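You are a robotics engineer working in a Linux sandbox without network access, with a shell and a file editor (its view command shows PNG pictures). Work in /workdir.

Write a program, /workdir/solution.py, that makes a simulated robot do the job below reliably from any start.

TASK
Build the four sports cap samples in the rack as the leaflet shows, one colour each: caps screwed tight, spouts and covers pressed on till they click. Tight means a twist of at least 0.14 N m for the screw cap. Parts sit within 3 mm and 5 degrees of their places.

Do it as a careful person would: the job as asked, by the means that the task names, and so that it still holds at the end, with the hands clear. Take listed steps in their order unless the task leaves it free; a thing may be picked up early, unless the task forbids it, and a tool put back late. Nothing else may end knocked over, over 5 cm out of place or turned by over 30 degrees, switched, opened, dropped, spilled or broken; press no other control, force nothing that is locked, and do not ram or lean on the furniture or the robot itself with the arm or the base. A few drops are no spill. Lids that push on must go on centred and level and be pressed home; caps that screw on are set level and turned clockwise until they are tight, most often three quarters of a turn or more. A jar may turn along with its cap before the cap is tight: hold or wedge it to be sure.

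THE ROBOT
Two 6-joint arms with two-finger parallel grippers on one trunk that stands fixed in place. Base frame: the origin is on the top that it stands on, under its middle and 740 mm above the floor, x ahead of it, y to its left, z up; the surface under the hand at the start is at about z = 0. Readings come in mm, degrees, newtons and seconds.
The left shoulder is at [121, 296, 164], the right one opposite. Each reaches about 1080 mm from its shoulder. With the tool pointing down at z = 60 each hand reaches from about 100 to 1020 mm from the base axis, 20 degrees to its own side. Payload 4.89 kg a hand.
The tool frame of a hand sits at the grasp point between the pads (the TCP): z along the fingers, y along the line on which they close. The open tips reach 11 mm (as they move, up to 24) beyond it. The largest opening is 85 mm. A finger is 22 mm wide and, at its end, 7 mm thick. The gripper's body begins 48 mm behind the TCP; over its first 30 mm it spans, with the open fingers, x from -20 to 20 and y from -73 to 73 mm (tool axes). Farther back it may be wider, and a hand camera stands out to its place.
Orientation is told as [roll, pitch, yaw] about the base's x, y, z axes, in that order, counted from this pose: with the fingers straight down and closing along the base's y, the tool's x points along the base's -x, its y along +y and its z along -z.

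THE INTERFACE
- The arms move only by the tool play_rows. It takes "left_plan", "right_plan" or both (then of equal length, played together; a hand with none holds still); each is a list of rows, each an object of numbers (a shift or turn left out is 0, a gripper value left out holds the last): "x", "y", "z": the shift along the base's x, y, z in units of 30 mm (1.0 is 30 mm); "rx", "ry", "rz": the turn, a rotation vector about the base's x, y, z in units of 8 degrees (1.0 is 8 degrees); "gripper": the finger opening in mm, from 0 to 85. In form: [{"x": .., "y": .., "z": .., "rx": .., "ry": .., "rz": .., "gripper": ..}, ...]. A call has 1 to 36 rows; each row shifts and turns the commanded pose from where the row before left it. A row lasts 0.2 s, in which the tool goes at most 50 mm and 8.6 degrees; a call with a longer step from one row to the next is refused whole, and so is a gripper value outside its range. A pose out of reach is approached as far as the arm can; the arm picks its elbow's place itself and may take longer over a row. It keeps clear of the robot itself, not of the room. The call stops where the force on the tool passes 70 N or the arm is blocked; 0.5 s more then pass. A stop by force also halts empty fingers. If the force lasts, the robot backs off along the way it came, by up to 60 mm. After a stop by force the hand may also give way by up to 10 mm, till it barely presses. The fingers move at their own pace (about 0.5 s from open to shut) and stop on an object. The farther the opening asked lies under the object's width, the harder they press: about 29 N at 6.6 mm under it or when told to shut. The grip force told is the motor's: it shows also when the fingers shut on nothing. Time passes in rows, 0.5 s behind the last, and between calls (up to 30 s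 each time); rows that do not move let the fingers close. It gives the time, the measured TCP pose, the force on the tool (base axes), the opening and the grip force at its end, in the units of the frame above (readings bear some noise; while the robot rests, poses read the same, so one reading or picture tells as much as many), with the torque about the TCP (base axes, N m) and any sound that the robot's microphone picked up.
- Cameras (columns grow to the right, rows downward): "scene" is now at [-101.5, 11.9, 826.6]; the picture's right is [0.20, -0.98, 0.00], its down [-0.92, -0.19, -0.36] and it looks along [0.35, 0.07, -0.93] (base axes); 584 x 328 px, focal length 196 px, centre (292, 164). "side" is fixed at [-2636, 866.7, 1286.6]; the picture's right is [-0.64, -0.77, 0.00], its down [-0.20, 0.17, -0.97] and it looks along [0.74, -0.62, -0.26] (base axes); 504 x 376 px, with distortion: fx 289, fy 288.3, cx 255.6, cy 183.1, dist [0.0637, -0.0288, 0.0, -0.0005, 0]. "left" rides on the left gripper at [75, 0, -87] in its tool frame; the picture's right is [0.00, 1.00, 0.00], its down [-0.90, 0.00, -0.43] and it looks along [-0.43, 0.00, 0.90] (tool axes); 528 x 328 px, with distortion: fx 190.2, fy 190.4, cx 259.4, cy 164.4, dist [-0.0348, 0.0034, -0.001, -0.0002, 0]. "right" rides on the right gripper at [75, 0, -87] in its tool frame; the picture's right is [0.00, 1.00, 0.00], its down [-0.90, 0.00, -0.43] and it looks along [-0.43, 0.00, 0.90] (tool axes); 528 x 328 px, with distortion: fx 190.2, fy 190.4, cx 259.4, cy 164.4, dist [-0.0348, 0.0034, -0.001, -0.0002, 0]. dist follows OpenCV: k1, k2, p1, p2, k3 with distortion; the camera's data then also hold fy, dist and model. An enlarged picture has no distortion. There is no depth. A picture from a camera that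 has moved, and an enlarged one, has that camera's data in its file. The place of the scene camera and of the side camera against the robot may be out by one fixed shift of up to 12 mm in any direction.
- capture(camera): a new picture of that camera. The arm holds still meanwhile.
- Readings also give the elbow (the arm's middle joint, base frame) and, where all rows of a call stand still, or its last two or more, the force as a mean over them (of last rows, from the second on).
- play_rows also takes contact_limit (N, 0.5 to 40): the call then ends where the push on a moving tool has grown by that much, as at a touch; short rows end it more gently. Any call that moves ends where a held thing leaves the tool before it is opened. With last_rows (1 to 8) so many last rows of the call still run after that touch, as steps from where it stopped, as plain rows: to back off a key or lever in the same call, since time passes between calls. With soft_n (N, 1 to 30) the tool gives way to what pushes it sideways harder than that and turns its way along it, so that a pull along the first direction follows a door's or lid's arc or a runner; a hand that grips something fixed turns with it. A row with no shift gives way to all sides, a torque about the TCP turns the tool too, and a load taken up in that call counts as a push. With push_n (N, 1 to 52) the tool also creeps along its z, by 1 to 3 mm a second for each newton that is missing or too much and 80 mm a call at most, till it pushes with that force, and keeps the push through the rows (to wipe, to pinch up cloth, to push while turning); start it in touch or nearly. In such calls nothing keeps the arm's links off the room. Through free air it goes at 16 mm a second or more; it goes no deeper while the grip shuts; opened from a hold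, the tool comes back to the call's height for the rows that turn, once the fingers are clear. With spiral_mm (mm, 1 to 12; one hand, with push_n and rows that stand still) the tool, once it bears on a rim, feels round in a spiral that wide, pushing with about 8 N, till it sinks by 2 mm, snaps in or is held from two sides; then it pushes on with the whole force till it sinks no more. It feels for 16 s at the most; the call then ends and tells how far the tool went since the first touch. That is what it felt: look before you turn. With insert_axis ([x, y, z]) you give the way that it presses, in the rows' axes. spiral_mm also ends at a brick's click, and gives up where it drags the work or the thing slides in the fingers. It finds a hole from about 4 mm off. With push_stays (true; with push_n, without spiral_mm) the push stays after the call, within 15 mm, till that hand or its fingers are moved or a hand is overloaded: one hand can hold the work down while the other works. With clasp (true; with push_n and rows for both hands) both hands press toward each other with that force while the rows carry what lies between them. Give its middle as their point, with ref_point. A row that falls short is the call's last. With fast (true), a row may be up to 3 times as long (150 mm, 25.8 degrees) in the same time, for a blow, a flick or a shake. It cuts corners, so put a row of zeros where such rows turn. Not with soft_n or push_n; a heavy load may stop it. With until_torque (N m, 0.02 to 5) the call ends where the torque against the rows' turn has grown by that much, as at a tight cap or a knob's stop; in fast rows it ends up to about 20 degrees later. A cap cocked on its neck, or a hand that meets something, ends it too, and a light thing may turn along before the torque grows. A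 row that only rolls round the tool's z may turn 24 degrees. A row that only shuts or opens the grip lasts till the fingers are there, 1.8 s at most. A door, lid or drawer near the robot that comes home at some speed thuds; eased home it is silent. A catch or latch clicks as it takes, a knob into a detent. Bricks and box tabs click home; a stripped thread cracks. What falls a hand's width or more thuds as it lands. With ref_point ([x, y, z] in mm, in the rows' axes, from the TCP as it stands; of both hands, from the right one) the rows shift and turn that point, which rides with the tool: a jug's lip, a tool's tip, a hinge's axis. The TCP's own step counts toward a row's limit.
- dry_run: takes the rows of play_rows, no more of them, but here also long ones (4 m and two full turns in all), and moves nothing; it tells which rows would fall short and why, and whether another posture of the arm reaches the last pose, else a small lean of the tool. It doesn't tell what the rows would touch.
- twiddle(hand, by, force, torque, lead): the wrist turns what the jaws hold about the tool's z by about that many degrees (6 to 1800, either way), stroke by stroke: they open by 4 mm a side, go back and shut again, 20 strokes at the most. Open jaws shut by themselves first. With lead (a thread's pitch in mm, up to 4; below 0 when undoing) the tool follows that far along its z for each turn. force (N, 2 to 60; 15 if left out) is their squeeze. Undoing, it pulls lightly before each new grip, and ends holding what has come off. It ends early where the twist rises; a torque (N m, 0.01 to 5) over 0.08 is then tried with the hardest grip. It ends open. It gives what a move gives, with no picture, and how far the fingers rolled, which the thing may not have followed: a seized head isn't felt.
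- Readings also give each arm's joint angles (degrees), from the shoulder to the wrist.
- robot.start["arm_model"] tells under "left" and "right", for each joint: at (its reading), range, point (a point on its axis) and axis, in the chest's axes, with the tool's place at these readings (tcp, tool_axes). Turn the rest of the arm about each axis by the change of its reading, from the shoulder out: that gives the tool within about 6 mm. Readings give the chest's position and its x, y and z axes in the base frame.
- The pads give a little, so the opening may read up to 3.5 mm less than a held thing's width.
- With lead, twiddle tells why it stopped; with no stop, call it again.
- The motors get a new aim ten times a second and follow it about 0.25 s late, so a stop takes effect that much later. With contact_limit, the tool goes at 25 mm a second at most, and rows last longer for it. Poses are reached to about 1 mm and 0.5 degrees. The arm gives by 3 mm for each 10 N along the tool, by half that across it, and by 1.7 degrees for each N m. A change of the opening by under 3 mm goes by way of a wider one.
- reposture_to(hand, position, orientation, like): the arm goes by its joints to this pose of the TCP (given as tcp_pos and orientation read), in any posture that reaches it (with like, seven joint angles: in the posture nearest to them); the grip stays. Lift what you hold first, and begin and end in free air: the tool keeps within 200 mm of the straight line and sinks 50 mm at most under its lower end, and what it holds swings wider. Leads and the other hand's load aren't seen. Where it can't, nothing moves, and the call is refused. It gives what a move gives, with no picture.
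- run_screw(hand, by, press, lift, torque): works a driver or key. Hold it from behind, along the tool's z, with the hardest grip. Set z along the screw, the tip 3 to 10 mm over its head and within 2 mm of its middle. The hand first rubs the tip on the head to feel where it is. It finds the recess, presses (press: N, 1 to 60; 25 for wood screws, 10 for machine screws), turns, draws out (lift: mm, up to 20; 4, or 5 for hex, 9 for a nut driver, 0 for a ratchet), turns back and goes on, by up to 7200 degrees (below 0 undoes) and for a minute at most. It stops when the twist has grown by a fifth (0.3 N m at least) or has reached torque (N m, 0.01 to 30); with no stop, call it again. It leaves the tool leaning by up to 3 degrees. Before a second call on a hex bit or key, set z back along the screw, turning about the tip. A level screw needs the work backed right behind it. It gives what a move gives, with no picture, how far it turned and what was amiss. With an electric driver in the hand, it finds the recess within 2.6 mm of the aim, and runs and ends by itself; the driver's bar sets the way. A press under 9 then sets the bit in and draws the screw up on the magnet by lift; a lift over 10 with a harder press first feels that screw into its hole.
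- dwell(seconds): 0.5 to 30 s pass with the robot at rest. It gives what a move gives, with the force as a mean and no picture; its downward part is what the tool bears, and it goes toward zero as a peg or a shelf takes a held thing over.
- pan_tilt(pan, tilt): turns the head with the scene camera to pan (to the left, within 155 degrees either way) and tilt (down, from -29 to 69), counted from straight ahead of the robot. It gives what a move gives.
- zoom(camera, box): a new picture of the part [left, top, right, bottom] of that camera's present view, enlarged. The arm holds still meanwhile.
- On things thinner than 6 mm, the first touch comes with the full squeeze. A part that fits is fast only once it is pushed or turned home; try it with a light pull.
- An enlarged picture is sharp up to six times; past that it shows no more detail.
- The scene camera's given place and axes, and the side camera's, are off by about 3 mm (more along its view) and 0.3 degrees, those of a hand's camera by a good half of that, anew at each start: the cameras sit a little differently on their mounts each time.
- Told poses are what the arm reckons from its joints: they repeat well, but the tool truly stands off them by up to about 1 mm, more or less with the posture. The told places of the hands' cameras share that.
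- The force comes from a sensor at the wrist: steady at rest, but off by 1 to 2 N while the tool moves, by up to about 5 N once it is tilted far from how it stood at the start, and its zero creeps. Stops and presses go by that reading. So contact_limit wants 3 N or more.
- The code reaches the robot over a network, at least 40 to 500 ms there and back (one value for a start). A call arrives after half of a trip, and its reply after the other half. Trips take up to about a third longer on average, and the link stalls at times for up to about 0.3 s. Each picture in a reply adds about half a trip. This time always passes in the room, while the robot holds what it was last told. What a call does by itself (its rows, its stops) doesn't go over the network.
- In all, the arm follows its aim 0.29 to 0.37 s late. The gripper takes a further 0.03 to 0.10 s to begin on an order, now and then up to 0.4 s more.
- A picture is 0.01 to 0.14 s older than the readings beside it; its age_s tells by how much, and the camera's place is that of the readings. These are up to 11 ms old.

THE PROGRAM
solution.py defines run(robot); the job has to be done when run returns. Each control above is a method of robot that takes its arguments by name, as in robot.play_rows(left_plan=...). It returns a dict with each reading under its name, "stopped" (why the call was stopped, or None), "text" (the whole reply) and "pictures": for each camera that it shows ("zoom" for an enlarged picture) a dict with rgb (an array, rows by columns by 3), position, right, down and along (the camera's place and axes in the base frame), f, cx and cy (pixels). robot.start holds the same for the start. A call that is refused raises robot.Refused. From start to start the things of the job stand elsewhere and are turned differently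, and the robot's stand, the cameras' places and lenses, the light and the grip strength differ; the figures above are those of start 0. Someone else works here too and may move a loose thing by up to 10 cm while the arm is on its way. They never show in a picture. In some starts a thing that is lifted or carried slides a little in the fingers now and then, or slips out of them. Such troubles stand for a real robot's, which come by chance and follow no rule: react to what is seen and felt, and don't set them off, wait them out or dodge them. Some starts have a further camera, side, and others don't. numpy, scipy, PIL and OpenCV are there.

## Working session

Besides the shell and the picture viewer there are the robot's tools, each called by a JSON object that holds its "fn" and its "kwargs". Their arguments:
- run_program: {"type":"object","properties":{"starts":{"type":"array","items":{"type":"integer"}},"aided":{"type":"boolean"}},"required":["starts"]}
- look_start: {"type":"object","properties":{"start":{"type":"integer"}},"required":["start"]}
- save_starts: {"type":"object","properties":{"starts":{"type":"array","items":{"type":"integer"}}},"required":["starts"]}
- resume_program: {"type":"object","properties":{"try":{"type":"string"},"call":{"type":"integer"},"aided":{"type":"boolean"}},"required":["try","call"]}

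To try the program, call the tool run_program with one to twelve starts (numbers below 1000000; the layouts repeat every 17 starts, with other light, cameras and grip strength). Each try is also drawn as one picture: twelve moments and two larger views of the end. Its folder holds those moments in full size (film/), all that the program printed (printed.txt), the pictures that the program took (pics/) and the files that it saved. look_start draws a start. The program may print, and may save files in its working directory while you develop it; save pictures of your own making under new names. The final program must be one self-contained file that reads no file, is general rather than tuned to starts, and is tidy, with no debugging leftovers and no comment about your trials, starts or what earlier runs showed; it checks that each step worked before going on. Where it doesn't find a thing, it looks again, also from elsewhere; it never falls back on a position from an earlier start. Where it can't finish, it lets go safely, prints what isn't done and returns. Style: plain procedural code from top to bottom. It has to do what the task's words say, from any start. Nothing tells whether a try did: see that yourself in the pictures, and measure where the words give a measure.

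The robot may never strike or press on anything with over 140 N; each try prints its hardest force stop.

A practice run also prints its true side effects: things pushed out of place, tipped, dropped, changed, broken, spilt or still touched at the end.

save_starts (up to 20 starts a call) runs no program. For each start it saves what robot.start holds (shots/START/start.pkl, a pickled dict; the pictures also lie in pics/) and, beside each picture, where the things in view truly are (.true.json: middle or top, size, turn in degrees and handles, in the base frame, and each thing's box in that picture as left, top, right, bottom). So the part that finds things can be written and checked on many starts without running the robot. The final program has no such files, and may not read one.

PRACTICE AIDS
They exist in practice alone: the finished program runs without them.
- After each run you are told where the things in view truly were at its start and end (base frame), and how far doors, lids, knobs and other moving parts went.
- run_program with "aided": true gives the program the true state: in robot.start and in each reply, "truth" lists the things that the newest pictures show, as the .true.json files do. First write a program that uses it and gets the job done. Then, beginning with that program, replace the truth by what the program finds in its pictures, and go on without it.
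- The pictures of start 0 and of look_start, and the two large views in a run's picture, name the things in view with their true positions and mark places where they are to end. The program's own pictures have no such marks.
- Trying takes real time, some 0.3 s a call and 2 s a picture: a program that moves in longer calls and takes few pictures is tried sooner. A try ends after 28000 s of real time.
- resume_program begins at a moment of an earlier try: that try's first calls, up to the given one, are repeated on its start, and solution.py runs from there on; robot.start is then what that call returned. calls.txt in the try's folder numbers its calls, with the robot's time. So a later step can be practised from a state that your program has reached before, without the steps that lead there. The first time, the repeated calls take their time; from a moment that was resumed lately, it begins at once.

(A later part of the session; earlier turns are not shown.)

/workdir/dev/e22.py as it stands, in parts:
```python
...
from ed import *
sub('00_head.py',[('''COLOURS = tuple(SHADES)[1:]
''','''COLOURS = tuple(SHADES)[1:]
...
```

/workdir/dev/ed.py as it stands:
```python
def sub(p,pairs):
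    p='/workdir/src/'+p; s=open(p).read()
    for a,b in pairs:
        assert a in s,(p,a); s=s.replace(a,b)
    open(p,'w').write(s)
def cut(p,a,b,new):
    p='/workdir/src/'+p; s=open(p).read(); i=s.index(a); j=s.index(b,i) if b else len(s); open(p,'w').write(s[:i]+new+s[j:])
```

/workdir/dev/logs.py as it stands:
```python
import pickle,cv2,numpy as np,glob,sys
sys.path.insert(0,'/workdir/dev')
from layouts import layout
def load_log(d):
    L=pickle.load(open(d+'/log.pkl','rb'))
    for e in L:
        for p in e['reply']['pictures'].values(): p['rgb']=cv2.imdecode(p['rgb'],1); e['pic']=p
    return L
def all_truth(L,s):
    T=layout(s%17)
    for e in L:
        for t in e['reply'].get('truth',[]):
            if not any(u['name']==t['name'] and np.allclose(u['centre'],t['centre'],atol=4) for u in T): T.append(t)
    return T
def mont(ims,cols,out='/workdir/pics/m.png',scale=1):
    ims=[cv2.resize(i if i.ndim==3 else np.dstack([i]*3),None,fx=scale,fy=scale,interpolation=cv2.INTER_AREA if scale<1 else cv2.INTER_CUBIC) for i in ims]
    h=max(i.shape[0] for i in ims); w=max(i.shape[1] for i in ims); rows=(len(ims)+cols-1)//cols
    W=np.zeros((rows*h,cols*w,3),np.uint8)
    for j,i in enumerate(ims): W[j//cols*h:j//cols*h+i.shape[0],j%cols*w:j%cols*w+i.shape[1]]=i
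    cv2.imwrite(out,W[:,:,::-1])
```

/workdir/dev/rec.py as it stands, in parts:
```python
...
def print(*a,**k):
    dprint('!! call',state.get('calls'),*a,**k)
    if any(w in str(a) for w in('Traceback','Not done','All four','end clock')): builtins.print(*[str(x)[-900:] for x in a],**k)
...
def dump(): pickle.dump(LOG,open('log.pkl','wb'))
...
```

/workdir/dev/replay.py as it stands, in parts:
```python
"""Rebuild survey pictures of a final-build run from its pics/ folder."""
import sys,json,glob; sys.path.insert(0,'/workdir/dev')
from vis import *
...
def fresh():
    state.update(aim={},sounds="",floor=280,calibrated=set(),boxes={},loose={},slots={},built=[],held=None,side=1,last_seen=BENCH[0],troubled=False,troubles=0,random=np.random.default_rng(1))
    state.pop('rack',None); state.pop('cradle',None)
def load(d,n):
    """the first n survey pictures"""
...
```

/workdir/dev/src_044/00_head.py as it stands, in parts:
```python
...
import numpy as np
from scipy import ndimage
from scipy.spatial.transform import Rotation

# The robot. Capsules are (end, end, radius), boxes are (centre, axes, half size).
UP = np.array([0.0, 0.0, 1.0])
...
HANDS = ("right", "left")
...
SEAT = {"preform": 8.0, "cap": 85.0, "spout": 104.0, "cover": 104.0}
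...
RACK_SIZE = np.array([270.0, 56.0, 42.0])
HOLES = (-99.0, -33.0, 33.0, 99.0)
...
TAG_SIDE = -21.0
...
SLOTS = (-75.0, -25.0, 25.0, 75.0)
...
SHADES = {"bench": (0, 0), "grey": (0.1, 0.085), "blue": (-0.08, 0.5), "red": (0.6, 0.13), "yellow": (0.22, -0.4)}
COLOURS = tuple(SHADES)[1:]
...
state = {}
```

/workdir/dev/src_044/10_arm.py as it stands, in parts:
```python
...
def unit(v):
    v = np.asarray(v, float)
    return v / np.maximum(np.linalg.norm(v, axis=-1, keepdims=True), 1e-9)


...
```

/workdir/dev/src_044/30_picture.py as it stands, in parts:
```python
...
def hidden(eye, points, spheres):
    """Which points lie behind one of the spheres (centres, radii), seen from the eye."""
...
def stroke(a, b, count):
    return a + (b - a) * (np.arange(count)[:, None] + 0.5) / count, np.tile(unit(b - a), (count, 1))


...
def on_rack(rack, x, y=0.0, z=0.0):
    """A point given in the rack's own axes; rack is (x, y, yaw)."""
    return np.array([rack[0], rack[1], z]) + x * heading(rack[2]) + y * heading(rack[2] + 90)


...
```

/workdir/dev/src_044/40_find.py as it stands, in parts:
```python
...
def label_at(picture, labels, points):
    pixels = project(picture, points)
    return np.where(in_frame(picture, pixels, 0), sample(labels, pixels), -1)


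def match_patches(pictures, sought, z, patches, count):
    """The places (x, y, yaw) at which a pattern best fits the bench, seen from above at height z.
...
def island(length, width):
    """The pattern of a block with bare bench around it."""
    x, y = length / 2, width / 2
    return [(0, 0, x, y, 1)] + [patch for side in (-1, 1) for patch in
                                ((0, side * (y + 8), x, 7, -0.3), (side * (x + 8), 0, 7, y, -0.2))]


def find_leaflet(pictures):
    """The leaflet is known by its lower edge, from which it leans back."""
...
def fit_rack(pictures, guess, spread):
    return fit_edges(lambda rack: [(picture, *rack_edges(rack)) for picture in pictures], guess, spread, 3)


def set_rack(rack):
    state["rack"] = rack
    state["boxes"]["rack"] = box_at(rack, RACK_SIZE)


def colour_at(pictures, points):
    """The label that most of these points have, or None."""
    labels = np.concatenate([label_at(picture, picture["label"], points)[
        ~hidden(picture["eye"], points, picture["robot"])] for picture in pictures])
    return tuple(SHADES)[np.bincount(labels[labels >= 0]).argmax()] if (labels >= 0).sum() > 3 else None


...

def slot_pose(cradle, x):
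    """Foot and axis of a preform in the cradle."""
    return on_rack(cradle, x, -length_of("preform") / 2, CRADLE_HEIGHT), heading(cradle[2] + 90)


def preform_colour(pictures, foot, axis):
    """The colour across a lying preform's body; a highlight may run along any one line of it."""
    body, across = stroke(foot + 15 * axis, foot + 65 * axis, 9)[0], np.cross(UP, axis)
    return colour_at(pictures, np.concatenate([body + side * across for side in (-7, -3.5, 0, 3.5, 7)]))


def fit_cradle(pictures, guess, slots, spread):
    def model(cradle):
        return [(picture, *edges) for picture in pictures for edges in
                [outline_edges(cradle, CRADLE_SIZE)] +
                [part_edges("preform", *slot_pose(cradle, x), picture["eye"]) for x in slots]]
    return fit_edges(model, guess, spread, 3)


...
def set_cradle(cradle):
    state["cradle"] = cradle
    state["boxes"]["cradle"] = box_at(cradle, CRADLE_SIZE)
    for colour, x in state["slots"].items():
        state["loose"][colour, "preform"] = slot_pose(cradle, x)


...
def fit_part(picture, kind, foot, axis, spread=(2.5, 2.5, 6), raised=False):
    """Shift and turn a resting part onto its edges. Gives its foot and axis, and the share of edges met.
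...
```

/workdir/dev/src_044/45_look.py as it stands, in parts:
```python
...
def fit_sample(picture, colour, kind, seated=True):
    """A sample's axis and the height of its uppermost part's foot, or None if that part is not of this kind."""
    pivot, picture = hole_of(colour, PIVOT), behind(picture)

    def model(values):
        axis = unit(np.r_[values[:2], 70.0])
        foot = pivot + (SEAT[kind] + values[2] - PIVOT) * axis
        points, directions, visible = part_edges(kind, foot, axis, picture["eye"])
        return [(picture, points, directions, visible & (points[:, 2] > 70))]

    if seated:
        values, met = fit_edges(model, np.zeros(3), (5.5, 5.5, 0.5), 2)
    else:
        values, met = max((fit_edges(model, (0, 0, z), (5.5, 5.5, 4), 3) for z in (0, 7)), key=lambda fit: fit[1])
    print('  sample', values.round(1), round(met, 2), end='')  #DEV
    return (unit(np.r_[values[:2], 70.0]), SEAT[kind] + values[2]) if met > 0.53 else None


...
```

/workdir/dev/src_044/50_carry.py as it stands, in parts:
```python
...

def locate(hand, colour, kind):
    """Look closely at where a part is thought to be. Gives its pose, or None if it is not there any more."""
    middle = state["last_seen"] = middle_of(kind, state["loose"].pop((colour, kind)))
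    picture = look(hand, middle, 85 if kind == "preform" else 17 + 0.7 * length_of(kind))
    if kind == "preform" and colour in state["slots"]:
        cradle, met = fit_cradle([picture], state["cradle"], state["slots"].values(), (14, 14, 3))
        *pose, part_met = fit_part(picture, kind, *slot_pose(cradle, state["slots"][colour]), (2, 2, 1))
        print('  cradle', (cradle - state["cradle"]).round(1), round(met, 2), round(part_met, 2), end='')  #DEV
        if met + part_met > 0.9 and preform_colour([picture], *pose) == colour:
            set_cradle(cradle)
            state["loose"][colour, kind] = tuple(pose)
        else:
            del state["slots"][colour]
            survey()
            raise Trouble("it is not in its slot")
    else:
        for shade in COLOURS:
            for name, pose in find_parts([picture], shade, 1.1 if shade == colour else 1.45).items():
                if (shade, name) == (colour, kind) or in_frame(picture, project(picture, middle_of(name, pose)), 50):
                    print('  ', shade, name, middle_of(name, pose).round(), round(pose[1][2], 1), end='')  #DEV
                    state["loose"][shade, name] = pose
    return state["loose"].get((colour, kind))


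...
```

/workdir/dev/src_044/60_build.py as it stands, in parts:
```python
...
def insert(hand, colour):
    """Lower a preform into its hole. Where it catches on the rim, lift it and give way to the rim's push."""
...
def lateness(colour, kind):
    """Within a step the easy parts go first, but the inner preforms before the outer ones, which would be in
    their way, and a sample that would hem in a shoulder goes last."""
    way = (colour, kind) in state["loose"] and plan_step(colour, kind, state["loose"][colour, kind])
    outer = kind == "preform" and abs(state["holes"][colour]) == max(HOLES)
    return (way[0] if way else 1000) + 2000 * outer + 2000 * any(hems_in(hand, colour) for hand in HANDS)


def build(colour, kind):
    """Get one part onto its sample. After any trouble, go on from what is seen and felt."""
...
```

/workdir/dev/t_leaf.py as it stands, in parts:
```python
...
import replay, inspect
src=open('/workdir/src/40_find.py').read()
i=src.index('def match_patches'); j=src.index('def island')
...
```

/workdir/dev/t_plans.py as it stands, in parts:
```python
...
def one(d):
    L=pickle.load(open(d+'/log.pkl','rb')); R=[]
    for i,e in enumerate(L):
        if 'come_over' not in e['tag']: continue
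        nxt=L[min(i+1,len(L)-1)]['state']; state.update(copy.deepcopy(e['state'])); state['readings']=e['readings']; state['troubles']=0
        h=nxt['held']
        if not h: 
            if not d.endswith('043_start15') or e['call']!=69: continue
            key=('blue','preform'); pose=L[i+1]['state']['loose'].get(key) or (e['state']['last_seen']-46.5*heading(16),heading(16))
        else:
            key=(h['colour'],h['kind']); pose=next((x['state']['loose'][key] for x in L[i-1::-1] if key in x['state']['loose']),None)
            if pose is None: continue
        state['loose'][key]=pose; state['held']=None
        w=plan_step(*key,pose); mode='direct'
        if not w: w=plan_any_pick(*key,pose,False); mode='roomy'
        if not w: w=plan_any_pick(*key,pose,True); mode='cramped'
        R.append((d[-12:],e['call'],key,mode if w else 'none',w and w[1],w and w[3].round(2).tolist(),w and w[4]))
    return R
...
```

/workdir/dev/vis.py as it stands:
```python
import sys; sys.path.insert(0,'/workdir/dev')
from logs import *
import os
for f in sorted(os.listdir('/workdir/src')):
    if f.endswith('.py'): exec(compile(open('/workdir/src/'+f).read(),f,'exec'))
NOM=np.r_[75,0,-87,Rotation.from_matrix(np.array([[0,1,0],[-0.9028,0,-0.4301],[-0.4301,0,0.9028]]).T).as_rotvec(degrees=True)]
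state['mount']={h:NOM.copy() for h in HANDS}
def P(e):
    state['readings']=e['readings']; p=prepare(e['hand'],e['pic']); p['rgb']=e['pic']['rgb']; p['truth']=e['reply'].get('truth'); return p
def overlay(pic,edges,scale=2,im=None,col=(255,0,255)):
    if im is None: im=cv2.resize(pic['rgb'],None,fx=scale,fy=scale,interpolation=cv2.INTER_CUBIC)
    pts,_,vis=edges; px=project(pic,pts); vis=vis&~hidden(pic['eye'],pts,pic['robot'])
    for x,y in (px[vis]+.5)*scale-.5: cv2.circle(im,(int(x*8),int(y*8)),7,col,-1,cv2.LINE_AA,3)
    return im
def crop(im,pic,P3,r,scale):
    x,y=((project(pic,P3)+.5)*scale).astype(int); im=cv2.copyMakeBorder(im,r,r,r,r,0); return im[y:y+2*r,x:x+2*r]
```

```bash
cd /workdir && grep -n "colour_at" src/*.py && python3 - <<'P'
import sys; sys.path.insert(0,'dev')
from ed import *
sub('00_head.py',[("from scipy import ndimage\n","from scipy import ndimage\nfrom scipy.optimize import linear_sum_assignment\n")])
cut('40_find.py','def colour_at(','def slot_pose(','''def count_shades(pictures, points):
    """How often these points show each of the shades."""
    labels = np.concatenate([label_at(picture, picture["label"], points)[
        ~hidden(picture["eye"], points, picture["robot"])] for picture in pictures])
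    return np.bincount(labels[labels >= 0], minlength=len(SHADES))


def read_tags(pictures, rack):
    """The hole of each colour, or None. The grey tag has the shade of the rack itself, so it is the one left over."""
    areas = [[on_rack(rack, x + along, TAG_SIDE + across, RACK_SIZE[2])
              for along in range(-15, 16, 5) for across in range(-4, 5, 2)] for x in HOLES]
    counts = np.array([count_shades(pictures, np.array(area)) for area in areas]).T
    shares = counts[1:] / np.maximum(counts.sum(0), 1)
    shares[COLOURS.index("grey")] = 1
    colours, holes = linear_sum_assignment(shares, maximize=True)
    print('  tags', shares[colours, holes].round(2), end='')  #DEV
    return dict(zip(COLOURS, np.array(HOLES)[holes])) if shares[colours, holes].min() > 0.12 else None


def find_rack(pictures):
    """Find the rack, and from its tags the hole of each colour."""
    fits = [fit_rack(pictures, place, (14, 14, 4))
            for place in match_patches(pictures, "rack", RACK_SIZE[2], island(*RACK_SIZE[:2]), 6)]
    for rack, met in sorted(fits, key=lambda fit: -fit[1]):
        holes = met > 0.3 and read_tags(pictures, rack)
        if holes:
            state["holes"] = holes
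            set_rack(rack)
            return


''')
sub('40_find.py',[("""    return colour_at(pictures, np.concatenate([body + side * across for side in (-7, -3.5, 0, 3.5, 7)]))
""","""    counts = count_shades(pictures, np.concatenate([body + side * across for side in (-7, -3.5, 0, 3.5, 7)]))
    return tuple(SHADES)[counts.argmax()] if counts.sum() > 3 else None
""")])
P
cat > dev/t_tags.py <<'P'
import sys,copy,os; sys.path.insert(0,'/workdir/dev')
from replay import *
import multiprocessing as mp
import io,contextlib
def shares_of(pics,rack):
    with contextlib.redirect_stdout(io.StringIO()) as o: h=read_tags(pics,rack)
    return h,min(map(float,o.getvalue().split('[')[1].strip(' ]').split()))
def one(d):
    try:
        if os.path.exists(d+'/log.pkl'):
            L=pickle.load(open(d+'/log.pkl','rb')); S=[e for e in L[:6] if e['tag'][1]=='survey']
            if len(S)<6: return d,None
            fresh(); state['mount']=copy.deepcopy(S[0]['state']['mount']); pics=[]
            for e in S:
                p0=e['reply']['pictures']['zoom']; pics.append(P(dict(e,pic=dict(p0,rgb=cv2.imdecode(p0['rgb'],1)))))
        else:
            state['mount']={h:NOM.copy() for h in HANDS}; pics=load(d,6)
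        if len(pics)<6: return d,None
        fresh(); find_leaflet(pics)
        fits=sorted((fit_rack(pics,pl,(14,14,4)) for pl in match_patches(pics,'rack',42.,island(270,56),6)),key=lambda f:-f[1])
        R=[(round(m,2),round(r[2]),*shares_of(pics,r)) for r,m in fits]
        with contextlib.redirect_stdout(io.StringIO()): find_rack(pics)
        cf=sorted((fit_cradle(pics,pl,SLOTS,(12,12,5)) for pl in match_patches(pics,'cradle',8.,island(200,100),4)),key=lambda f:-f[1])
        cs=[]
        for x in SLOTS:
            foot,axis=slot_pose(cf[0][0],x); body,across=stroke(foot+15*axis,foot+65*axis,9)[0],np.cross(UP,axis)
            c=count_shades(pics,np.concatenate([body+s*across for s in (-7,-3.5,0,3.5,7)])); cs.append((int(c.argmax()),round(c.max()/max(c.sum(),1),2)))
        return d,(R,[round(m,2) for _,m in cf],cs,state.get('holes') if 'rack' in state['boxes'] else None)
    except Exception as e: return d,repr(e)
res=mp.Pool(2).map(one,sorted(sum((glob.glob('runs/'+a+'_*') for a in sys.argv[1:]),[])),1)
pickle.dump(res,open('/tmp/tags.pkl','wb'))
for d,r in res:
    if r is None or isinstance(r,str): print(d[5:],r); continue
    R,cm,cs,h=r; n=int(d.split('start')[1])
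    print(d[5:].ljust(16),n%17,''.join(c[0] for c in sorted(h,key=h.get)) if h else None,' '.join('%.2f/%.2f'%(x[0],x[3]) for x in R[:4]),'| cradle',cm[:2],len({c[0] for c in cs}),min(c[1] for c in cs))
P
export OMP_NUM_THREADS=1 OPENBLAS_NUM_THREADS=1; time timeout 550 python3 dev/t_tags.py 028 032 033 034 035 038 039 040 044 045
```

```text
src/40_find.py:86:def colour_at(pictures, points):
src/40_find.py:98:        tags = [colour_at(pictures, stroke(on_rack(rack, x - 15, TAG_SIDE, RACK_SIZE[2]),
src/40_find.py:114:    return colour_at(pictures, np.concatenate([body + side * across for side in (-7, -3.5, 0, 3.5, 7)]))
028_start102     0 gbry 0.65/0.87 0.47/0.00 | cradle [0.51, 0.39] 4 1.0
028_start104     2 gbry 0.68/0.93 0.48/0.00 | cradle [0.59, 0.49] 4 1.0
028_start105     3 gbry 0.63/0.80 0.53/0.00 | cradle [0.65, 0.45] 4 1.0
028_start106     4 gbry 0.75/0.94 0.50/0.00 | cradle [0.61, 0.45] 4 1.0
028_start107     5 gbry 0.72/0.89 0.54/0.00 | cradle [0.59, 0.42] 4 1.0
028_start108     6 gbry 0.70/0.79 0.46/0.00 | cradle [0.63, 0.45] 4 1.0
028_start109     7 gbry 0.50/0.75 0.43/0.00 | cradle [0.49, 0.46] 4 0.99
028_start110     8 gbry 0.56/0.64 0.39/0.00 | cradle [0.57, 0.46] 4 1.0
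028_start111     9 gbry 0.63/0.71 0.38/0.00 | cradle [0.6, 0.41] 4 1.0
028_start112     10 gbry 0.73/0.94 0.57/0.00 | cradle [0.57, 0.41] 4 1.0
028_start113     11 gbry 0.88/0.97 0.61/0.00 | cradle [0.61, 0.39] 4 1.0
028_start118     16 gbry 0.59/0.87 0.44/0.00 | cradle [0.54, 0.38] 4 1.0
032_start0       0 gbry 0.55/0.71 0.43/0.00 | cradle [0.53, 0.44] 4 1.0
032_start1       1 gbry 0.56/0.76 0.41/0.00 | cradle [0.52, 0.42] 4 1.0
032_start11      11 gbry 0.61/0.86 0.45/0.00 | cradle [0.62, 0.44] 4 1.0
032_start12      12 gbry 0.99/0.83 0.68/0.00 | cradle [0.54, 0.46] 4 1.0
032_start13      13 gbry 0.56/0.87 0.41/0.00 | cradle [0.52, 0.44] 4 1.0
032_start15      15 gbry 0.87/0.94 0.58/0.00 | cradle [0.62, 0.41] 4 1.0
033_start201     14 gbry 0.65/0.86 0.43/0.00 | cradle [0.48, 0.39] 4 1.0
033_start202     15 gbry 0.80/0.94 0.56/0.00 | cradle [0.58, 0.4] 4 1.0
033_start203     16 gbry 0.92/0.89 0.66/0.00 | cradle [0.59, 0.43] 4 1.0
033_start204     0 gbry 0.56/0.73 0.48/0.00 | cradle [0.46, 0.41] 4 1.0
033_start205     1 gbry 0.70/0.92 0.50/0.00 | cradle [0.57, 0.45] 4 1.0
033_start206     2 gbry 0.86/0.93 0.64/0.00 | cradle [0.44, 0.43] 4 1.0
033_start207     3 gbry 0.76/0.87 0.57/0.00 | cradle [0.67, 0.48] 4 1.0
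033_start208     4 gbry 0.71/0.70 0.45/0.00 | cradle [0.55, 0.42] 4 0.96
034_start340     0 gbry 0.82/0.90 0.59/0.00 | cradle [0.61, 0.44] 4 1.0
034_start341     1 gbry 0.58/0.80 0.43/0.00 | cradle [0.4, 0.37] 4 1.0
034_start342     2 gbry 0.65/0.72 0.51/0.00 | cradle [0.49, 0.41] 4 1.0
034_start343     3 gbry 0.59/0.80 0.39/0.00 | cradle [0.61, 0.45] 4 1.0
034_start347     7 gbry 0.51/0.79 0.42/0.00 | cradle [0.55, 0.41] 4 1.0
034_start350     10 gbry 0.47/0.81 0.36/0.00 | cradle [0.5, 0.43] 4 0.9
034_start351     11 gbry 0.70/0.66 0.46/0.00 | cradle [0.47, 0.41] 4 1.0
034_start352     12 gbry 0.55/0.79 0.45/0.00 | cradle [0.45, 0.4] 4 1.0
034_start353     13 gbry 0.65/0.89 0.44/0.00 | cradle [0.63, 0.5] 4 1.0
034_start354     14 gbry 0.75/0.97 0.51/0.00 | cradle [0.48, 0.3] 4 0.98
034_start355     15 gbry 0.61/0.89 0.37/0.00 | cradle [0.65, 0.4] 4 1.0
034_start356     16 gbry 0.70/0.93 0.51/0.00 | cradle [0.55, 0.4] 4 1.0
035_start361     4 gbry 0.75/0.90 0.43/0.00 | cradle [0.59, 0.46] 4 1.0
035_start362     5 gbry 0.75/0.94 0.55/0.00 | cradle [0.64, 0.46] 4 1.0
035_start363     6 gbry 0.64/0.80 0.47/0.00 | cradle [0.5, 0.39] 4 0.98
035_start365     8 gbry 0.85/0.96 0.60/0.00 | cradle [0.61, 0.45] 4 1.0
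035_start366     9 gbry 0.64/1.00 0.44/0.00 | cradle [0.62, 0.47] 4 1.0
035_start374     0 gbry 0.61/0.67 0.52/0.00 | cradle [0.48, 0.41] 4 1.0
035_start375     1 gbry 0.85/0.92 0.61/0.00 | cradle [0.5, 0.41] 4 1.0
035_start377     3 gbry 0.54/0.77 0.40/0.00 | cradle [0.55, 0.45] 4 0.98
035_start381     7 gbry 0.53/0.87 0.43/0.00 | cradle [0.5, 0.37] 4 1.0
035_start385     11 gbry 0.60/0.87 0.37/0.00 | cradle [0.6, 0.47] 4 1.0
035_start386     12 gbry 0.54/0.76 0.42/0.00 | cradle [0.54, 0.43] 4 1.0
035_start388     14 gbry 0.66/0.90 0.45/0.00 | cradle [0.55, 0.36] 4 1.0
038_start408     0 gbry 0.76/0.93 0.53/0.00 | cradle [0.51, 0.41] 4 1.0
038_start409     1 gbry 0.79/0.91 0.58/0.00 | cradle [0.57, 0.44] 4 1.0
038_start410     2 gbry 0.55/0.80 0.47/0.00 | cradle [0.56, 0.47] 4 1.0
038_start412     4 gbry 0.48/0.80 0.36/0.00 | cradle [0.46, 0.36] 4 0.98
038_start413     5 gbry 0.69/0.91 0.52/0.00 | cradle [0.57, 0.44] 4 1.0
038_start414     6 gbry 0.65/0.89 0.50/0.00 | cradle [0.53, 0.36] 4 0.98
038_start416     8 gbry 0.68/0.73 0.45/0.00 | cradle [0.66, 0.47] 4 1.0
038_start418     10 gbry 0.50/0.77 0.37/0.00 | cradle [0.48, 0.42] 4 0.99
038_start419     11 gbry 0.77/0.93 0.53/0.00 | cradle [0.61, 0.41] 4 1.0
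038_start420     12 gbry 0.61/0.79 0.42/0.00 | cradle [0.5, 0.47] 4 1.0
039_start510     0 gbry 0.38/0.79 0.38/0.00 | cradle [0.46, 0.36] 4 0.95
039_start511     1 gbry 0.91/0.91 0.65/0.00 | cradle [0.64, 0.47] 4 1.0
039_start512     2 gbry 0.70/0.88 0.52/0.00 | cradle [0.51, 0.43] 4 1.0
039_start513     3 gbry 0.52/0.81 0.39/0.00 | cradle [0.65, 0.47] 4 1.0
039_start514     4 gbry 0.69/0.90 0.42/0.00 | cradle [0.57, 0.43] 4 1.0
039_start515     5 gbry 0.52/0.81 0.40/0.00 | cradle [0.66, 0.49] 4 1.0
039_start516     6 gbry 0.55/0.70 0.33/0.00 | cradle [0.59, 0.46] 4 0.98
039_start517     7 gbry 0.78/0.91 0.54/0.00 | cradle [0.67, 0.46] 4 1.0
039_start520     10 gbry 0.77/0.90 0.58/0.00 | cradle [0.61, 0.45] 4 1.0
039_start523     13 gbry 0.71/0.90 0.49/0.00 | cradle [0.54, 0.4] 4 1.0
039_start525     15 gbry 0.58/0.85 0.44/0.00 | cradle [0.59, 0.39] 4 1.0
039_start526     16 gbry 0.72/0.84 0.53/0.00 | cradle [0.61, 0.46] 4 1.0
040_start145872  12 gbry 0.77/0.87 0.53/0.00 | cradle [0.58, 0.43] 4 1.0
040_start238904  3 gbry 0.90/0.98 0.63/0.00 | cradle [0.71, 0.48] 4 1.0
040_start417665  9 gbry 0.71/0.94 0.53/0.00 | cradle [0.61, 0.46] 4 1.0
040_start518     8 gbry 0.60/0.93 0.37/0.00 | cradle [0.59, 0.42] 4 1.0
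040_start519     9 gbry 0.60/0.89 0.43/0.00 | cradle [0.59, 0.45] 4 1.0
040_start521     11 gbry 0.58/0.86 0.46/0.00 | cradle [0.57, 0.43] 4 1.0
040_start522     12 gbry 0.91/0.87 0.63/0.00 | cradle [0.5, 0.41] 4 1.0
040_start524     14 gbry 0.69/0.93 0.47/0.00 | cradle [0.49, 0.37] 4 1.0
040_start590127  6 gbry 0.78/0.99 0.53/0.00 | cradle [0.51, 0.39] 4 0.99
040_start70311   16 gbry 0.93/0.99 0.65/0.00 | cradle [0.58, 0.37] 4 1.0
040_start733458  10 gbry 0.70/0.91 0.53/0.00 | cradle [0.56, 0.42] 4 1.0
040_start901233  12 gbry 0.67/0.73 0.47/0.00 | cradle [0.51, 0.38] 4 0.96
044_start612     0 gbry 0.98/0.90 0.68/0.00 | cradle [0.53, 0.44] 4 1.0
044_start613     1 gbry 0.80/0.94 0.55/0.00 | cradle [0.63, 0.46] 4 1.0
044_start614     2 gbry 0.73/0.86 0.56/0.00 | cradle [0.52, 0.43] 4 1.0
044_start615     3 gbry 0.68/0.86 0.48/0.00 | cradle [0.57, 0.45] 4 1.0
044_start616     4 gbry 0.60/0.71 0.31/0.00 | cradle [0.53, 0.4] 4 1.0
044_start617     5 gbry 0.48/0.75 0.35/0.00 | cradle [0.54, 0.39] 4 1.0
044_start618     6 gbry 0.84/0.97 0.62/0.00 | cradle [0.67, 0.48] 4 1.0
044_start619     7 gbry 0.86/0.92 0.61/0.00 | cradle [0.51, 0.38] 4 1.0
044_start620     8 gbry 0.62/0.89 0.44/0.00 | cradle [0.6, 0.5] 4 1.0
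044_start621     9 gbry 0.73/0.87 0.49/0.00 | cradle [0.64, 0.46] 4 1.0
044_start622     10 gbry 0.81/0.96 0.61/0.00 | cradle [0.49, 0.42] 4 1.0
044_start623     11 gbry 0.74/0.84 0.54/0.00 | cradle [0.56, 0.42] 4 0.95
045_start616     4 gbry 0.59/0.56 0.40/0.00 | cradle [0.56, 0.41] 4 0.97
real	7m29.645s
user	13m38.123s
sys	0m19.244s
```

```bash
cd /workdir && python3 - <<'P'
import re,glob,numpy as np
T={f:open(f).read() for r in ('033','034','035','038') for f in glob.glob(f'runs/{r}_*/dev.txt')}
def show(name,pat):
    v=sorted((float(m),f[5:-8]) for f,t in T.items() for m in re.findall(pat,t))
    a=np.array([x[0] for x in v]); print(name,len(v),'pct',np.percentile(a,[1,5,50]).round(2),v[:8])
show('calibrate',r'calibrate \w+ \d \[[^\]]*\] ([\d.]+)')
show('rack',r'  rack \[[^\]]*\] ([\d.]+)')
show('sample',r'  sample \[[^\]]*\] ([\d.]+)')
show('held',r'  held \[[^\]]*\] ([\d.]+)')
show('cradle',r'  cradle \[[^\]]*\] ([\d.]+)')
show('cradle part',r'  cradle \[[^\]]*\] [\d.]+ ([\d.]+)')
P
cat > dev/t_flip.py <<'P'
import sys,copy; sys.path.insert(0,'/workdir/dev')
from vis import *
import multiprocessing as mp
def one(d):
    L=pickle.load(open(d+'/log.pkl','rb')); R=[]
    for e in L:
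        s=e['state']
        if 'locate' not in e['tag'] or not e['note'] or e['note'][1]!='preform' or e['note'][0] not in s['slots']: continue
        state.update(copy.deepcopy(s)); colour=e['note'][0]; p0=e['reply']['pictures']['zoom']
        pic=P(dict(e,pic=dict(p0,rgb=cv2.imdecode(p0['rgb'],1)))); r=[]
        for flip in (1,-1):
            slots={n:flip*x for n,x in state['slots'].items()}
            cradle,met=fit_cradle([pic],state['cradle']+[0,0,90-90*flip],slots.values(),(14,14,3))
            *pose,pm=fit_part(pic,'preform',*slot_pose(cradle,slots[colour]),(2,2,1)); r+=[met,pm]
        R.append((d[5:],colour,len(s['slots']),*np.round(r,2).tolist()))
    return R
R=sum(mp.Pool(2).map(one,sorted(sum((glob.glob('runs/'+a+'_*') for a in sys.argv[1:]),[])),1),[])
a=np.array([r[3:] for r in R]); g,w=a[:,:2].sum(1),a[:,2:].sum(1)
print(len(R),'right',np.percentile(g,[0,5,50]).round(2),'wrong',np.percentile(w,[50,95,100]).round(2),'gap',np.percentile(g-w,[0,5,50]).round(2))
for i in np.argsort(g-w)[:8]: print(R[i])
P
export OMP_NUM_THREADS=1 OPENBLAS_NUM_THREADS=1; time timeout 500 python3 dev/t_flip.py 033 034 035 038
```

```text
calibrate 48 pct [0.8  0.84 0.94] [(0.79, '034_start354'), (0.81, '038_start418'), (0.83, '033_start201'), (0.85, '033_start205'), (0.86, '033_start207'), (0.87, '034_start343'), (0.87, '034_start353'), (0.88, '033_start204')]
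rack 948 pct [0.53 0.62 0.86] [(0.47, '033_start208'), (0.49, '033_start204'), (0.49, '033_start208'), (0.5, '033_start208'), (0.51, '033_start208'), (0.51, '034_start340'), (0.52, '033_start208'), (0.53, '033_start208')]
sample 833 pct [0.23 0.39 0.77] [(0.14, '033_start208'), (0.17, '034_start352'), (0.2, '033_start208'), (0.21, '033_start208'), (0.21, '033_start208'), (0.22, '033_start204'), (0.22, '033_start208'), (0.22, '033_start208')]
held 331 pct [0.7  0.79 0.89] [(0.61, '034_start341'), (0.62, '034_start341'), (0.69, '033_start204'), (0.69, '034_start356'), (0.73, '034_start356'), (0.75, '034_start340'), (0.75, '038_start410'), (0.76, '033_start201')]
cradle 120 pct [0.47 0.49 0.61] [(0.46, '038_start418'), (0.47, '033_start203'), (0.47, '034_start351'), (0.48, '034_start356'), (0.48, '038_start412'), (0.48, '038_start418'), (0.49, '038_start409'), (0.5, '033_start204')]
cradle part 120 pct [0.51 0.57 0.68] [(0.46, '038_start414'), (0.5, '038_start409'), (0.55, '034_start354'), (0.56, '034_start342'), (0.56, '038_start418'), (0.57, '033_start208'), (0.57, '038_start418'), (0.58, '033_start201')]multiprocessing.pool.RemoteTraceback: 
"""
Traceback (most recent call last):
  File "/workdir/dev/t_flip.py", line 5, in one
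    L=pickle.load(open(d+'/log.pkl','rb')); R=[]
                  ~~~~^^^^^^^^^^^^^^^^^^^
FileNotFoundError: [Errno 2] No such file or directory: 'runs/035_start361/log.pkl'
"""

The above exception was the direct cause of the following exception:

Traceback (most recent call last):
  File "/workdir/dev/t_flip.py", line 17, in <module>
    R=sum(mp.Pool(2).map(one,sorted(sum((glob.glob('runs/'+a+'_*') for a in sys.argv[1:]),[])),1),[])
          ~~~~~~~~~~~~~~^^^^^^^^^^^^^^^^^^^^^^^^^^^^^^^^^^^^^^^^^^^^^^^^^^^^^^^^^^^^^^^^^^^^^^^^^
FileNotFoundError: [Errno 2] No such file or directory: 'runs/035_start361/log.pkl'

real	1m1.523s
user	1m54.435s
sys	0m4.121s
```

```bash
cd /workdir && export OMP_NUM_THREADS=1 OPENBLAS_NUM_THREADS=1; time timeout 500 python3 dev/t_flip.py 033 034 038 2>&1 | tail -12; for s in 033_start208 033_start204 034_start352; do echo $s; grep -h '!!' runs/$s/dev.txt | head -12 | cut -c1-120; done; python3 - <<'P'
import re,glob,numpy as np
# the last 'sample' value on each line that ended well
v=[]
for r in ('034','038'):
  for f in glob.glob(f'/workdir/runs/{r}_*/dev.txt'):
    for blk in open(f).read().split('\n==')[1:]:
        m=re.findall(r'  sample \[[^\]]*\] ([\d.]+)',blk)
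        if '!!' not in blk: v+=[(float(x),f[14:-8],blk.split()[:2],i) for i,x in enumerate(m)]
v.sort(); print(len(v)); print(*v[:14],sep='\n')
P
```

```text
120 right [0.98 1.08 1.28] wrong [0.79 1.1  1.2 ] gap [-0.07  0.09  0.48]
('038_start409', 'grey', 1, 0.49, 0.64, 0.65, 0.55)
('038_start412', 'grey', 1, 0.51, 0.57, 0.65, 0.48)
('034_start350', 'grey', 1, 0.53, 0.65, 0.68, 0.51)
('038_start410', 'grey', 1, 0.51, 0.61, 0.62, 0.47)
('034_start356', 'grey', 1, 0.49, 0.57, 0.57, 0.41)
('034_start340', 'grey', 1, 0.51, 0.71, 0.65, 0.48)
('034_start351', 'grey', 1, 0.47, 0.59, 0.56, 0.41)
('033_start202', 'grey', 1, 0.61, 0.65, 0.64, 0.52)
033_start208
!! call 65 red preform: dropped
!! call 80 red preform: the fingers did not get it
!! call 89 red preform: the fingers did not get it
!! call 172 red preform: stopped in row 8 (left hand): the held thing left the tool; the commanded pose is now the measu
!! call 210 yellow preform: dropped
!! call 311 blue cap: it is not where it was
!! call 364 red cap: dropped
!! call 376 red cap: it is not where it was
!! call 406 red cap: it is not where it was
!! call 462 red cap: it is not where it was
!! call 477 red cap: it is not where it was
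!! call 539 red cap: it is not where it was
033_start204
!! call 42 red preform: dropped
!! call 82 yellow preform: dropped
!! call 246 blue cap: dropped
!! call 378 yellow spout: dropped
!! call 413 red spout: dropped
!! call 453 blue spout: dropped
!! call 459 blue spout: it is not where it was
!! call 522 grey spout: dropped
!! call 557 yellow cover: dropped
!! call 644 blue cover: it is not where it was
!! call 653 blue cover: dropped
!! call 683 All four samples are built.
034_start352
!! call 84 yellow preform: stopped in row 7 (left hand): the held thing left the tool; the commanded pose is now the mea
!! call 99 yellow preform: the fingers did not get it
!! call 107 yellow preform: the fingers did not get it
!! call 151 grey preform: stopped in row 22 (left hand): the held thing left the tool; the commanded pose is now the mea
!! call 344 red spout: things are not where they were
!! call 391 grey spout: things are not where they were
!! call 442 red cover: things are not where they were
!! call 467 grey cover: things are not where they were
!! call 554 All four samples are built.
!! call 554 end clock 1138.9 calls 554 cpu 102
388
(0.56, '038_start418', ['red', 'cap'], 0)
(0.59, '038_start408', ['yellow', 'spout'], 0)
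(0.6, '034_start340', ['yellow', 'spout'], 0)
(0.62, '034_start342', ['blue', 'cover'], 1)
(0.62, '034_start356', ['blue', 'spout'], 0)
(0.62, '034_start356', ['yellow', 'spout'], 0)
(0.63, '034_start355', ['red', 'spout'], 0)
(0.64, '034_start341', ['yellow', 'spout'], 0)
(0.64, '034_start342', ['red', 'spout'], 0)
(0.64, '034_start347', ['red', 'cover'], 1)
(0.64, '034_start353', ['red', 'cap'], 1)
(0.64, '038_start408', ['red', 'cap'], 1)
(0.64, '038_start408', ['yellow', 'cap'], 1)
(0.65, '034_start347', ['yellow', 'spout'], 0)
real	1m10.606s
user	1m59.465s
sys	0m4.494s
```

```bash
cd /workdir && cat >> dev/t_flip.py <<'P'
n=np.array([r[2] for r in R])
for k in (1,2,3,4): print(k,(n==k).sum(),'gap',np.percentile((g-w)[n==k],[0,10,50]).round(2),'wrong max',w[n==k].max().round(2))
P
export OMP_NUM_THREADS=1 OPENBLAS_NUM_THREADS=1; time timeout 500 python3 dev/t_flip.py 033 034 038 2>&1 | tail -4
```

```text
1 30 gap [-0.07  0.03  0.19] wrong max 1.2
2 30 gap [0.2  0.27 0.44] wrong max 1.02
3 30 gap [0.2  0.36 0.57] wrong max 0.98
4 30 gap [0.21 0.42 0.56] wrong max 0.87
real	1m14.467s
user	2m1.273s
sys	0m4.872s
```

```bash
cd /workdir && python3 - <<'P'
import sys; sys.path.insert(0,'dev')
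from ed import *
sub('40_find.py',[("holes = met > 0.3 and read_tags","holes = met > 0.2 and read_tags")])
sub('45_look.py',[("""    return (unit(np.r_[values[:2], 70.0]), SEAT[kind] + values[2]) if met > 0.53 else None
""","""    return (unit(np.r_[values[:2], 70.0]), SEAT[kind] + values[2]) if met > (0.45 if seated else 0.53) else None
""")])
sub('50_carry.py',[("""def locate(hand, colour, kind):
""","""def fit_slot(picture, colour, turned):
    \"\"\"Fit the cradle, as it is or turned half round, and one preform in it. Gives (edges met, cradle, slots, pose).\"\"\"
    slots = {name: -x if turned else x for name, x in state["slots"].items()}
    cradle, met = fit_cradle([picture], state["cradle"] + [0, 0, 180 * turned], slots.values(), (14, 14, 3))
    foot, axis, part_met = fit_part(picture, "preform", *slot_pose(cradle, slots[colour]), (2, 2, 1))
    return met + part_met, cradle, slots, (foot, axis)


def locate(hand, colour, kind):
"""),
("""        cradle, met = fit_cradle([picture], state["cradle"], state["slots"].values(), (14, 14, 3))
        *pose, part_met = fit_part(picture, kind, *slot_pose(cradle, state["slots"][colour]), (2, 2, 1))
        print('  cradle', (cradle - state["cradle"]).round(1), round(met, 2), round(part_met, 2), end='')  #DEV
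        if met + part_met > 0.9 and preform_colour([picture], *pose) == colour:
            set_cradle(cradle)
            state["loose"][colour, kind] = tuple(pose)
""","""        # From afar the cradle looks alike both ways round. From close by, two or more preforms tell which is right.
        fits = [fit_slot(picture, colour, turned) for turned in (False, True)[:len(state["slots"])]]
        met, cradle, slots, pose = max(fits, key=lambda fit: fit[0])
        print('  cradle', (cradle - state["cradle"]).round(1), [round(fit[0], 2) for fit in fits], end='')  #DEV
        if met > 0.9 and preform_colour([picture], *pose) == colour:
            state["slots"] = slots
            set_cradle(cradle)
            state["loose"][colour, kind] = pose
""")])
P
cat > dev/flip.py <<'P'
def build_all():
    state["slots"] = {n: -x for n, x in state["slots"].items()}
    set_cradle(state["cradle"] + [0, 0, 180])
    waiting = list(COLOURS)
    while waiting:
        colour = min(waiting, key=lambda name: lateness(name, "preform"))
        waiting.remove(colour)
        build(colour, "preform")
P
./build.sh dev dev/flip.py
```

```text
2002 lines
```

{"fn": "run_program", "kwargs": {"starts": [616,206], "aided": true}}

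```text
start 616: the program ran to its end; ended at 336 s after 135 calls; force stops 0; side effects: none; picture: runs/046_start616/film.png
truly, at the start (base frame, mm): sample rack middle [300.0, 0.0, 21.0], turned -90.0 degrees; preform middle [334.0, 301.0, 24.0], turned -86.0 degrees; preform middle [326.0, 402.0, 24.0], turned -86.0 degrees; preform middle [338.0, 251.0, 24.0], turned -86.0 degrees; preform middle [330.0, 352.0, 24.0], turned -86.0 degrees; screw cap middle [273.0, -390.0, 17.0], turned 83.0 degrees; spout middle [287.0, -441.0, 9.0], turned 75.0 degrees; dust cover middle [392.0, -36.0, 12.0], turned 179.0 degrees; screw cap middle [162.0, -112.0, 17.0], turned 166.0 degrees; screw cap middle [295.0, -269.0, 17.0], turned -122.0 degrees; dust cover middle [220.0, 59.0, 12.0], turned 144.0 degrees; screw cap middle [217.0, -201.0, 17.0], turned 47.0 degrees; spout middle [288.0, -202.0, 9.0], turned 6.0 degrees; dust cover middle [350.0, -326.0, 12.0], turned 66.0 degrees; leaflet middle [580.0, 8.0, 133.0], turned -80.0 degrees
truly, at the end (base frame, mm): sample rack middle [300.0, 0.0, 21.0], turned -90.0 degrees; preform middle [300.0, 99.0, 55.0], turned 161.0 degrees; preform middle [301.0, 33.0, 55.0], turned 155.0 degrees; preform middle [300.0, -33.0, 55.0], turned 163.0 degrees; preform middle [301.0, -99.0, 55.0], turned 83.0 degrees; screw cap middle [273.0, -390.0, 17.0], turned 83.0 degrees; dust cover middle [392.0, -36.0, 12.0], turned 179.0 degrees; screw cap middle [162.0, -112.0, 17.0], turned 166.0 degrees; spout middle [106.0, -230.0, 9.0], turned -82.0 degrees; dust cover middle [204.0, -292.0, 12.0], turned 116.0 degrees; screw cap middle [295.0, -269.0, 17.0], turned -122.0 degrees; spout middle [157.0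, -52.0, 9.0], turned 97.0 degrees; dust cover middle [220.0, 59.0, 12.0], turned 144.0 degrees; screw cap middle [217.0, -201.0, 17.0], turned 47.0 degrees; spout middle [288.0, -202.0, 9.0], turned 6.0 degrees; dust cover middle [350.0, -326.0, 12.0], turned 66.0 degrees
Not done: grey cap, grey spout, grey cover, blue cap, blue spout, blue cover, red cap, red spout, red cover, yellow cap, yellow spout, yellow cover
end clock 335.8 calls 135 cpu 42

start 206: the program ran to its end; ended at 744 s after 306 calls; force stops 0; side effects: none; picture: runs/046_start206/film.png
truly, at the start (base frame, mm): sample rack middle [255.0, 128.0, 21.0], turned 100.0 degrees; preform middle [260.0, 403.0, 24.0], turned -101.0 degrees; preform middle [278.0, 502.0, 24.0], turned -101.0 degrees; preform middle [251.0, 354.0, 24.0], turned -101.0 degrees; preform middle [269.0, 453.0, 24.0], turned -101.0 degrees; screw cap middle [176.0, -64.0, 17.0], turned -126.0 degrees; spout middle [384.0, -39.0, 9.0], turned -28.0 degrees; dust cover middle [168.0, 130.0, 12.0], turned 54.0 degrees; screw cap middle [342.0, -145.0, 17.0], turned -17.0 degrees; dust cover middle [336.0, 155.0, 12.0], turned 175.0 degrees; screw cap middle [367.0, 94.0, 17.0], turned -154.0 degrees; dust cover middle [193.0, -133.0, 12.0], turned 153.0 degrees; screw cap middle [329.0, -69.0, 17.0], turned -32.0 degrees; spout middle [340.0, 7.0, 9.0], turned 103.0 degrees; dust cover middle [301.0, -270.0, 12.0], turned 119.0 degrees; leaflet middle [573.0, 115.0, 133.0], turned -96.0 degrees
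truly, at the end (base frame, mm): sample rack middle [255.0, 128.0, 21.0], turned 100.0 degrees; preform middle [272.0, 31.0, 55.0], turned 9.0 degrees; preform middle [261.0, 96.0, 55.0], turned -29.0 degrees; preform middle [249.0, 161.0, 55.0], turned 158.0 degrees; preform middle [237.0, 225.0, 55.0], turned 134.0 degrees; screw cap middle [176.0, -64.0, 17.0], turned -126.0 degrees; dust cover middle [168.0, 130.0, 12.0], turned 54.0 degrees; screw cap middle [342.0, -145.0, 17.0], turned -17.0 degrees; dust cover middle [336.0, 155.0, 12.0], turned 175.0 degrees; screw cap middle [367.0, 94.0, 17.0], turned -154.0 degrees; dust cover middle [193.0, -133.0, 12.0], turned 153.0 degrees; screw cap middle [329.0, -69.0, 17.0], turned -32.0 degrees; spout middle [340.0, 7.0, 9.0], turned 103.0 degrees; dust cover middle [301.0, -270.0, 12.0], turned 119.0 degrees
Not done: grey cap, grey spout, grey cover, blue cap, blue spout, blue cover, red cap, red spout, red cover, yellow cap, yellow spout, yellow cover
end clock 744.4 calls 306 cpu 186
```

```bash
cd /workdir && cp dev/final_044.py solution.py; cut -c1-330 runs/046_start616/dev.txt; echo; cut -c1-330 runs/046_start206/dev.txt
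```

```text
  tags [1.   0.67 0.62 0.79]missing []
== red preform 69.7calibrate right 3 [-0.23  4.13 -0.93 -0.22 -0.29  0.02] 0.92
  cradle [  1.8   4.8 179.9] [0.72, 1.09]
!! call 39 red preform: things are not where they were
  cradle [ 1.3 -0.3 -0.3] [0.97, 0.67]  width 22.9 lean -60 0 42.0   rack [0.3 0.3 0.3] 0.93  foot 19.5  [-1.7  1.7  1. ]   rack [-0.   0.1 -0.1] 0.69  sample [-0.4 -1.  -0.6] 0.82
== blue preform 165.8calibrate left 3 [ 2.7   1.95  1.2  -0.3  -0.55 -0.16] 0.97
  cradle [-0.8 -0.2  0.4] [1.46, 0.82]  width 22.9 lean 50 0 42.0   rack [ 0.6  0.1 -0.3] 0.99  foot 19.7  [ 1.4  6.2 -0.3]   rack [ 0.3  0.1 -0. ] 0.79  sample [ 0.3 -0.  -0.4] 0.8
== grey preform 245.4  cradle [ 0.3 -0.4  0.1] [1.37, 0.95]  width 22.9 lean 50 0 42.0   rack [-0.2  0.2  0.2] 0.99  foot 19.1  [0.2 3.8 0.8]   rack [-0.4  0.8 -0.2] 0.73  sample [-0.3 -0.2 -0.5] 0.82
== yellow preform 282.6  cradle [-0.4  0.2 -0. ] [1.55]  width 22.9 lean 50 0 42.0   rack [ 0.1 -1.9  0.4] 0.97  foot 18.8  [-1.6  1.6 -0.6]   rack [0.3 0.5 0.1] 0.84  sample [-0.1 -0.6 -0.6] 0.84
!! call 135 Not done: grey cap, grey spout, grey cover, blue cap, blue spout, blue cover, red cap, red spout, red cover, yellow cap, yellow spout, yellow cover
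!! call 135 end clock 335.8 calls 135 cpu 42

  tags [1.   0.96 1.   0.96]missing []
== blue preform 62.1calibrate left 3 [ 2.81  3.71 -3.88 -0.17 -0.    0.01] 0.95
  cradle [ -1.9  -1.4 181.9] [0.67, 1.03]
!! call 36 blue preform: things are not where they were
  cradle [ 1.1 -0.4 -0.1] [0.89, 0.72]
!! call 61 blue preform: it is not in its slot
   blue preform [276. 503.  20.] -0.0  width 22.8 lean -70 0 42.0    blue cap [ 343. -145.   17.] 1.0   blue preform [ 177. -244.   14.] 0.1   red cover [ 193. -133.   12.] 1.0   yellow cover [ 303. -270.   12.] 1.0  width 22.8 lean -42 0 42.0   rack [-0.2 -0.2  0.1] 0.93  foot 19.4  [-1.5  0.3  1.3]   rack [ 0.1 -0.  -0. ] 0.6 
== red preform 267.6  cradle [-0.4 -0.7  0.2] [1.24, 0.66]  width 22.8 lean 50 0 42.0   rack [ 0.2  0.7 -0.3] 0.94  foot 19.9  [-1.2 -0.6 -1.9]   rack [-0.1 -0.7 -0.1] 0.65  sample [-0.9 -0.3 -0.6] 0.83
== yellow preform 306.3  cradle [ 0.5  1.8 -0.3] [1.17, 0.75]  width 22.8 lean 50 0 42.0   rack [0.1 0.3 0.2] 0.95  foot 19.2  [-0.8 -0.4 -2.9]   rack [-0.1  0.3 -0.1] 0.69  sample [-0.9 -0.5 -0.3] 0.85
== grey preform 343.4  cradle [ 0.3 -0.5 -1. ] [1.01]  width 22.8 lean 50 0 42.0 
!! call 146 grey preform: stopped in row 7 (left hand): the held thing left the tool; the commanded pose is now the measured one
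   grey preform [284. 401.  23.] -0.1
!! call 159 grey preform: things are not where they were
   grey preform [285. 401.  24.] -0.2   grey cover [321. 393.  14.] 0.0
!! call 171 grey preform: things are not where they were
   grey cover [316. 396.  19.] -0.1   grey cap [319. 392.  17.] 1.0   grey preform [284. 402.  22.] -0.2   grey preform [283. 402.  23.] -0.1  nudged [284. 402.  22.] [ 13. -48.   0.] -0.94 [298. 349.  58.] None   grey preform [283. 402.  24.] -0.2   grey spout [319. 400.  16.] -0.2   grey preform [283. 402.  24.] -0.0
!! call 209 grey preform: things are not where they were
   grey spout [320. 400.  16.] 0.2
!! call 212 grey preform: things are not where they were
   grey preform [283. 401.  24.] -0.2
!! call 224 grey preform: things are not where they were
   grey preform [284. 402.  24.] -0.2   grey cover [323. 392.  14.] 0.0   grey preform [284. 403.  23.] -0.1
!! call 242 grey preform: things are not where they were
   grey preform [284. 401.  25.] -0.1  nudged [284. 403.  23.] [ 25. -43.   0.] -0.94 [312. 356.  58.] None   grey spout [320. 398.   9.] 0.0   grey cap [319. 393.  17.] 1.0   grey preform [284. 403.  24.] -0.2   grey preform [284. 402.  22.] -0.1  width 22.4 lean 75 -18 32.0    grey preform [ 180. -242.   14.] 0.1   red cover [
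!! call 306 Not done: grey cap, grey spout, grey cover, blue cap, blue spout, blue cover, red cap, red spout, red cover, yellow cap, yellow spout, yellow cover
!! call 306 end clock 744.4 calls 306 cpu 186
```

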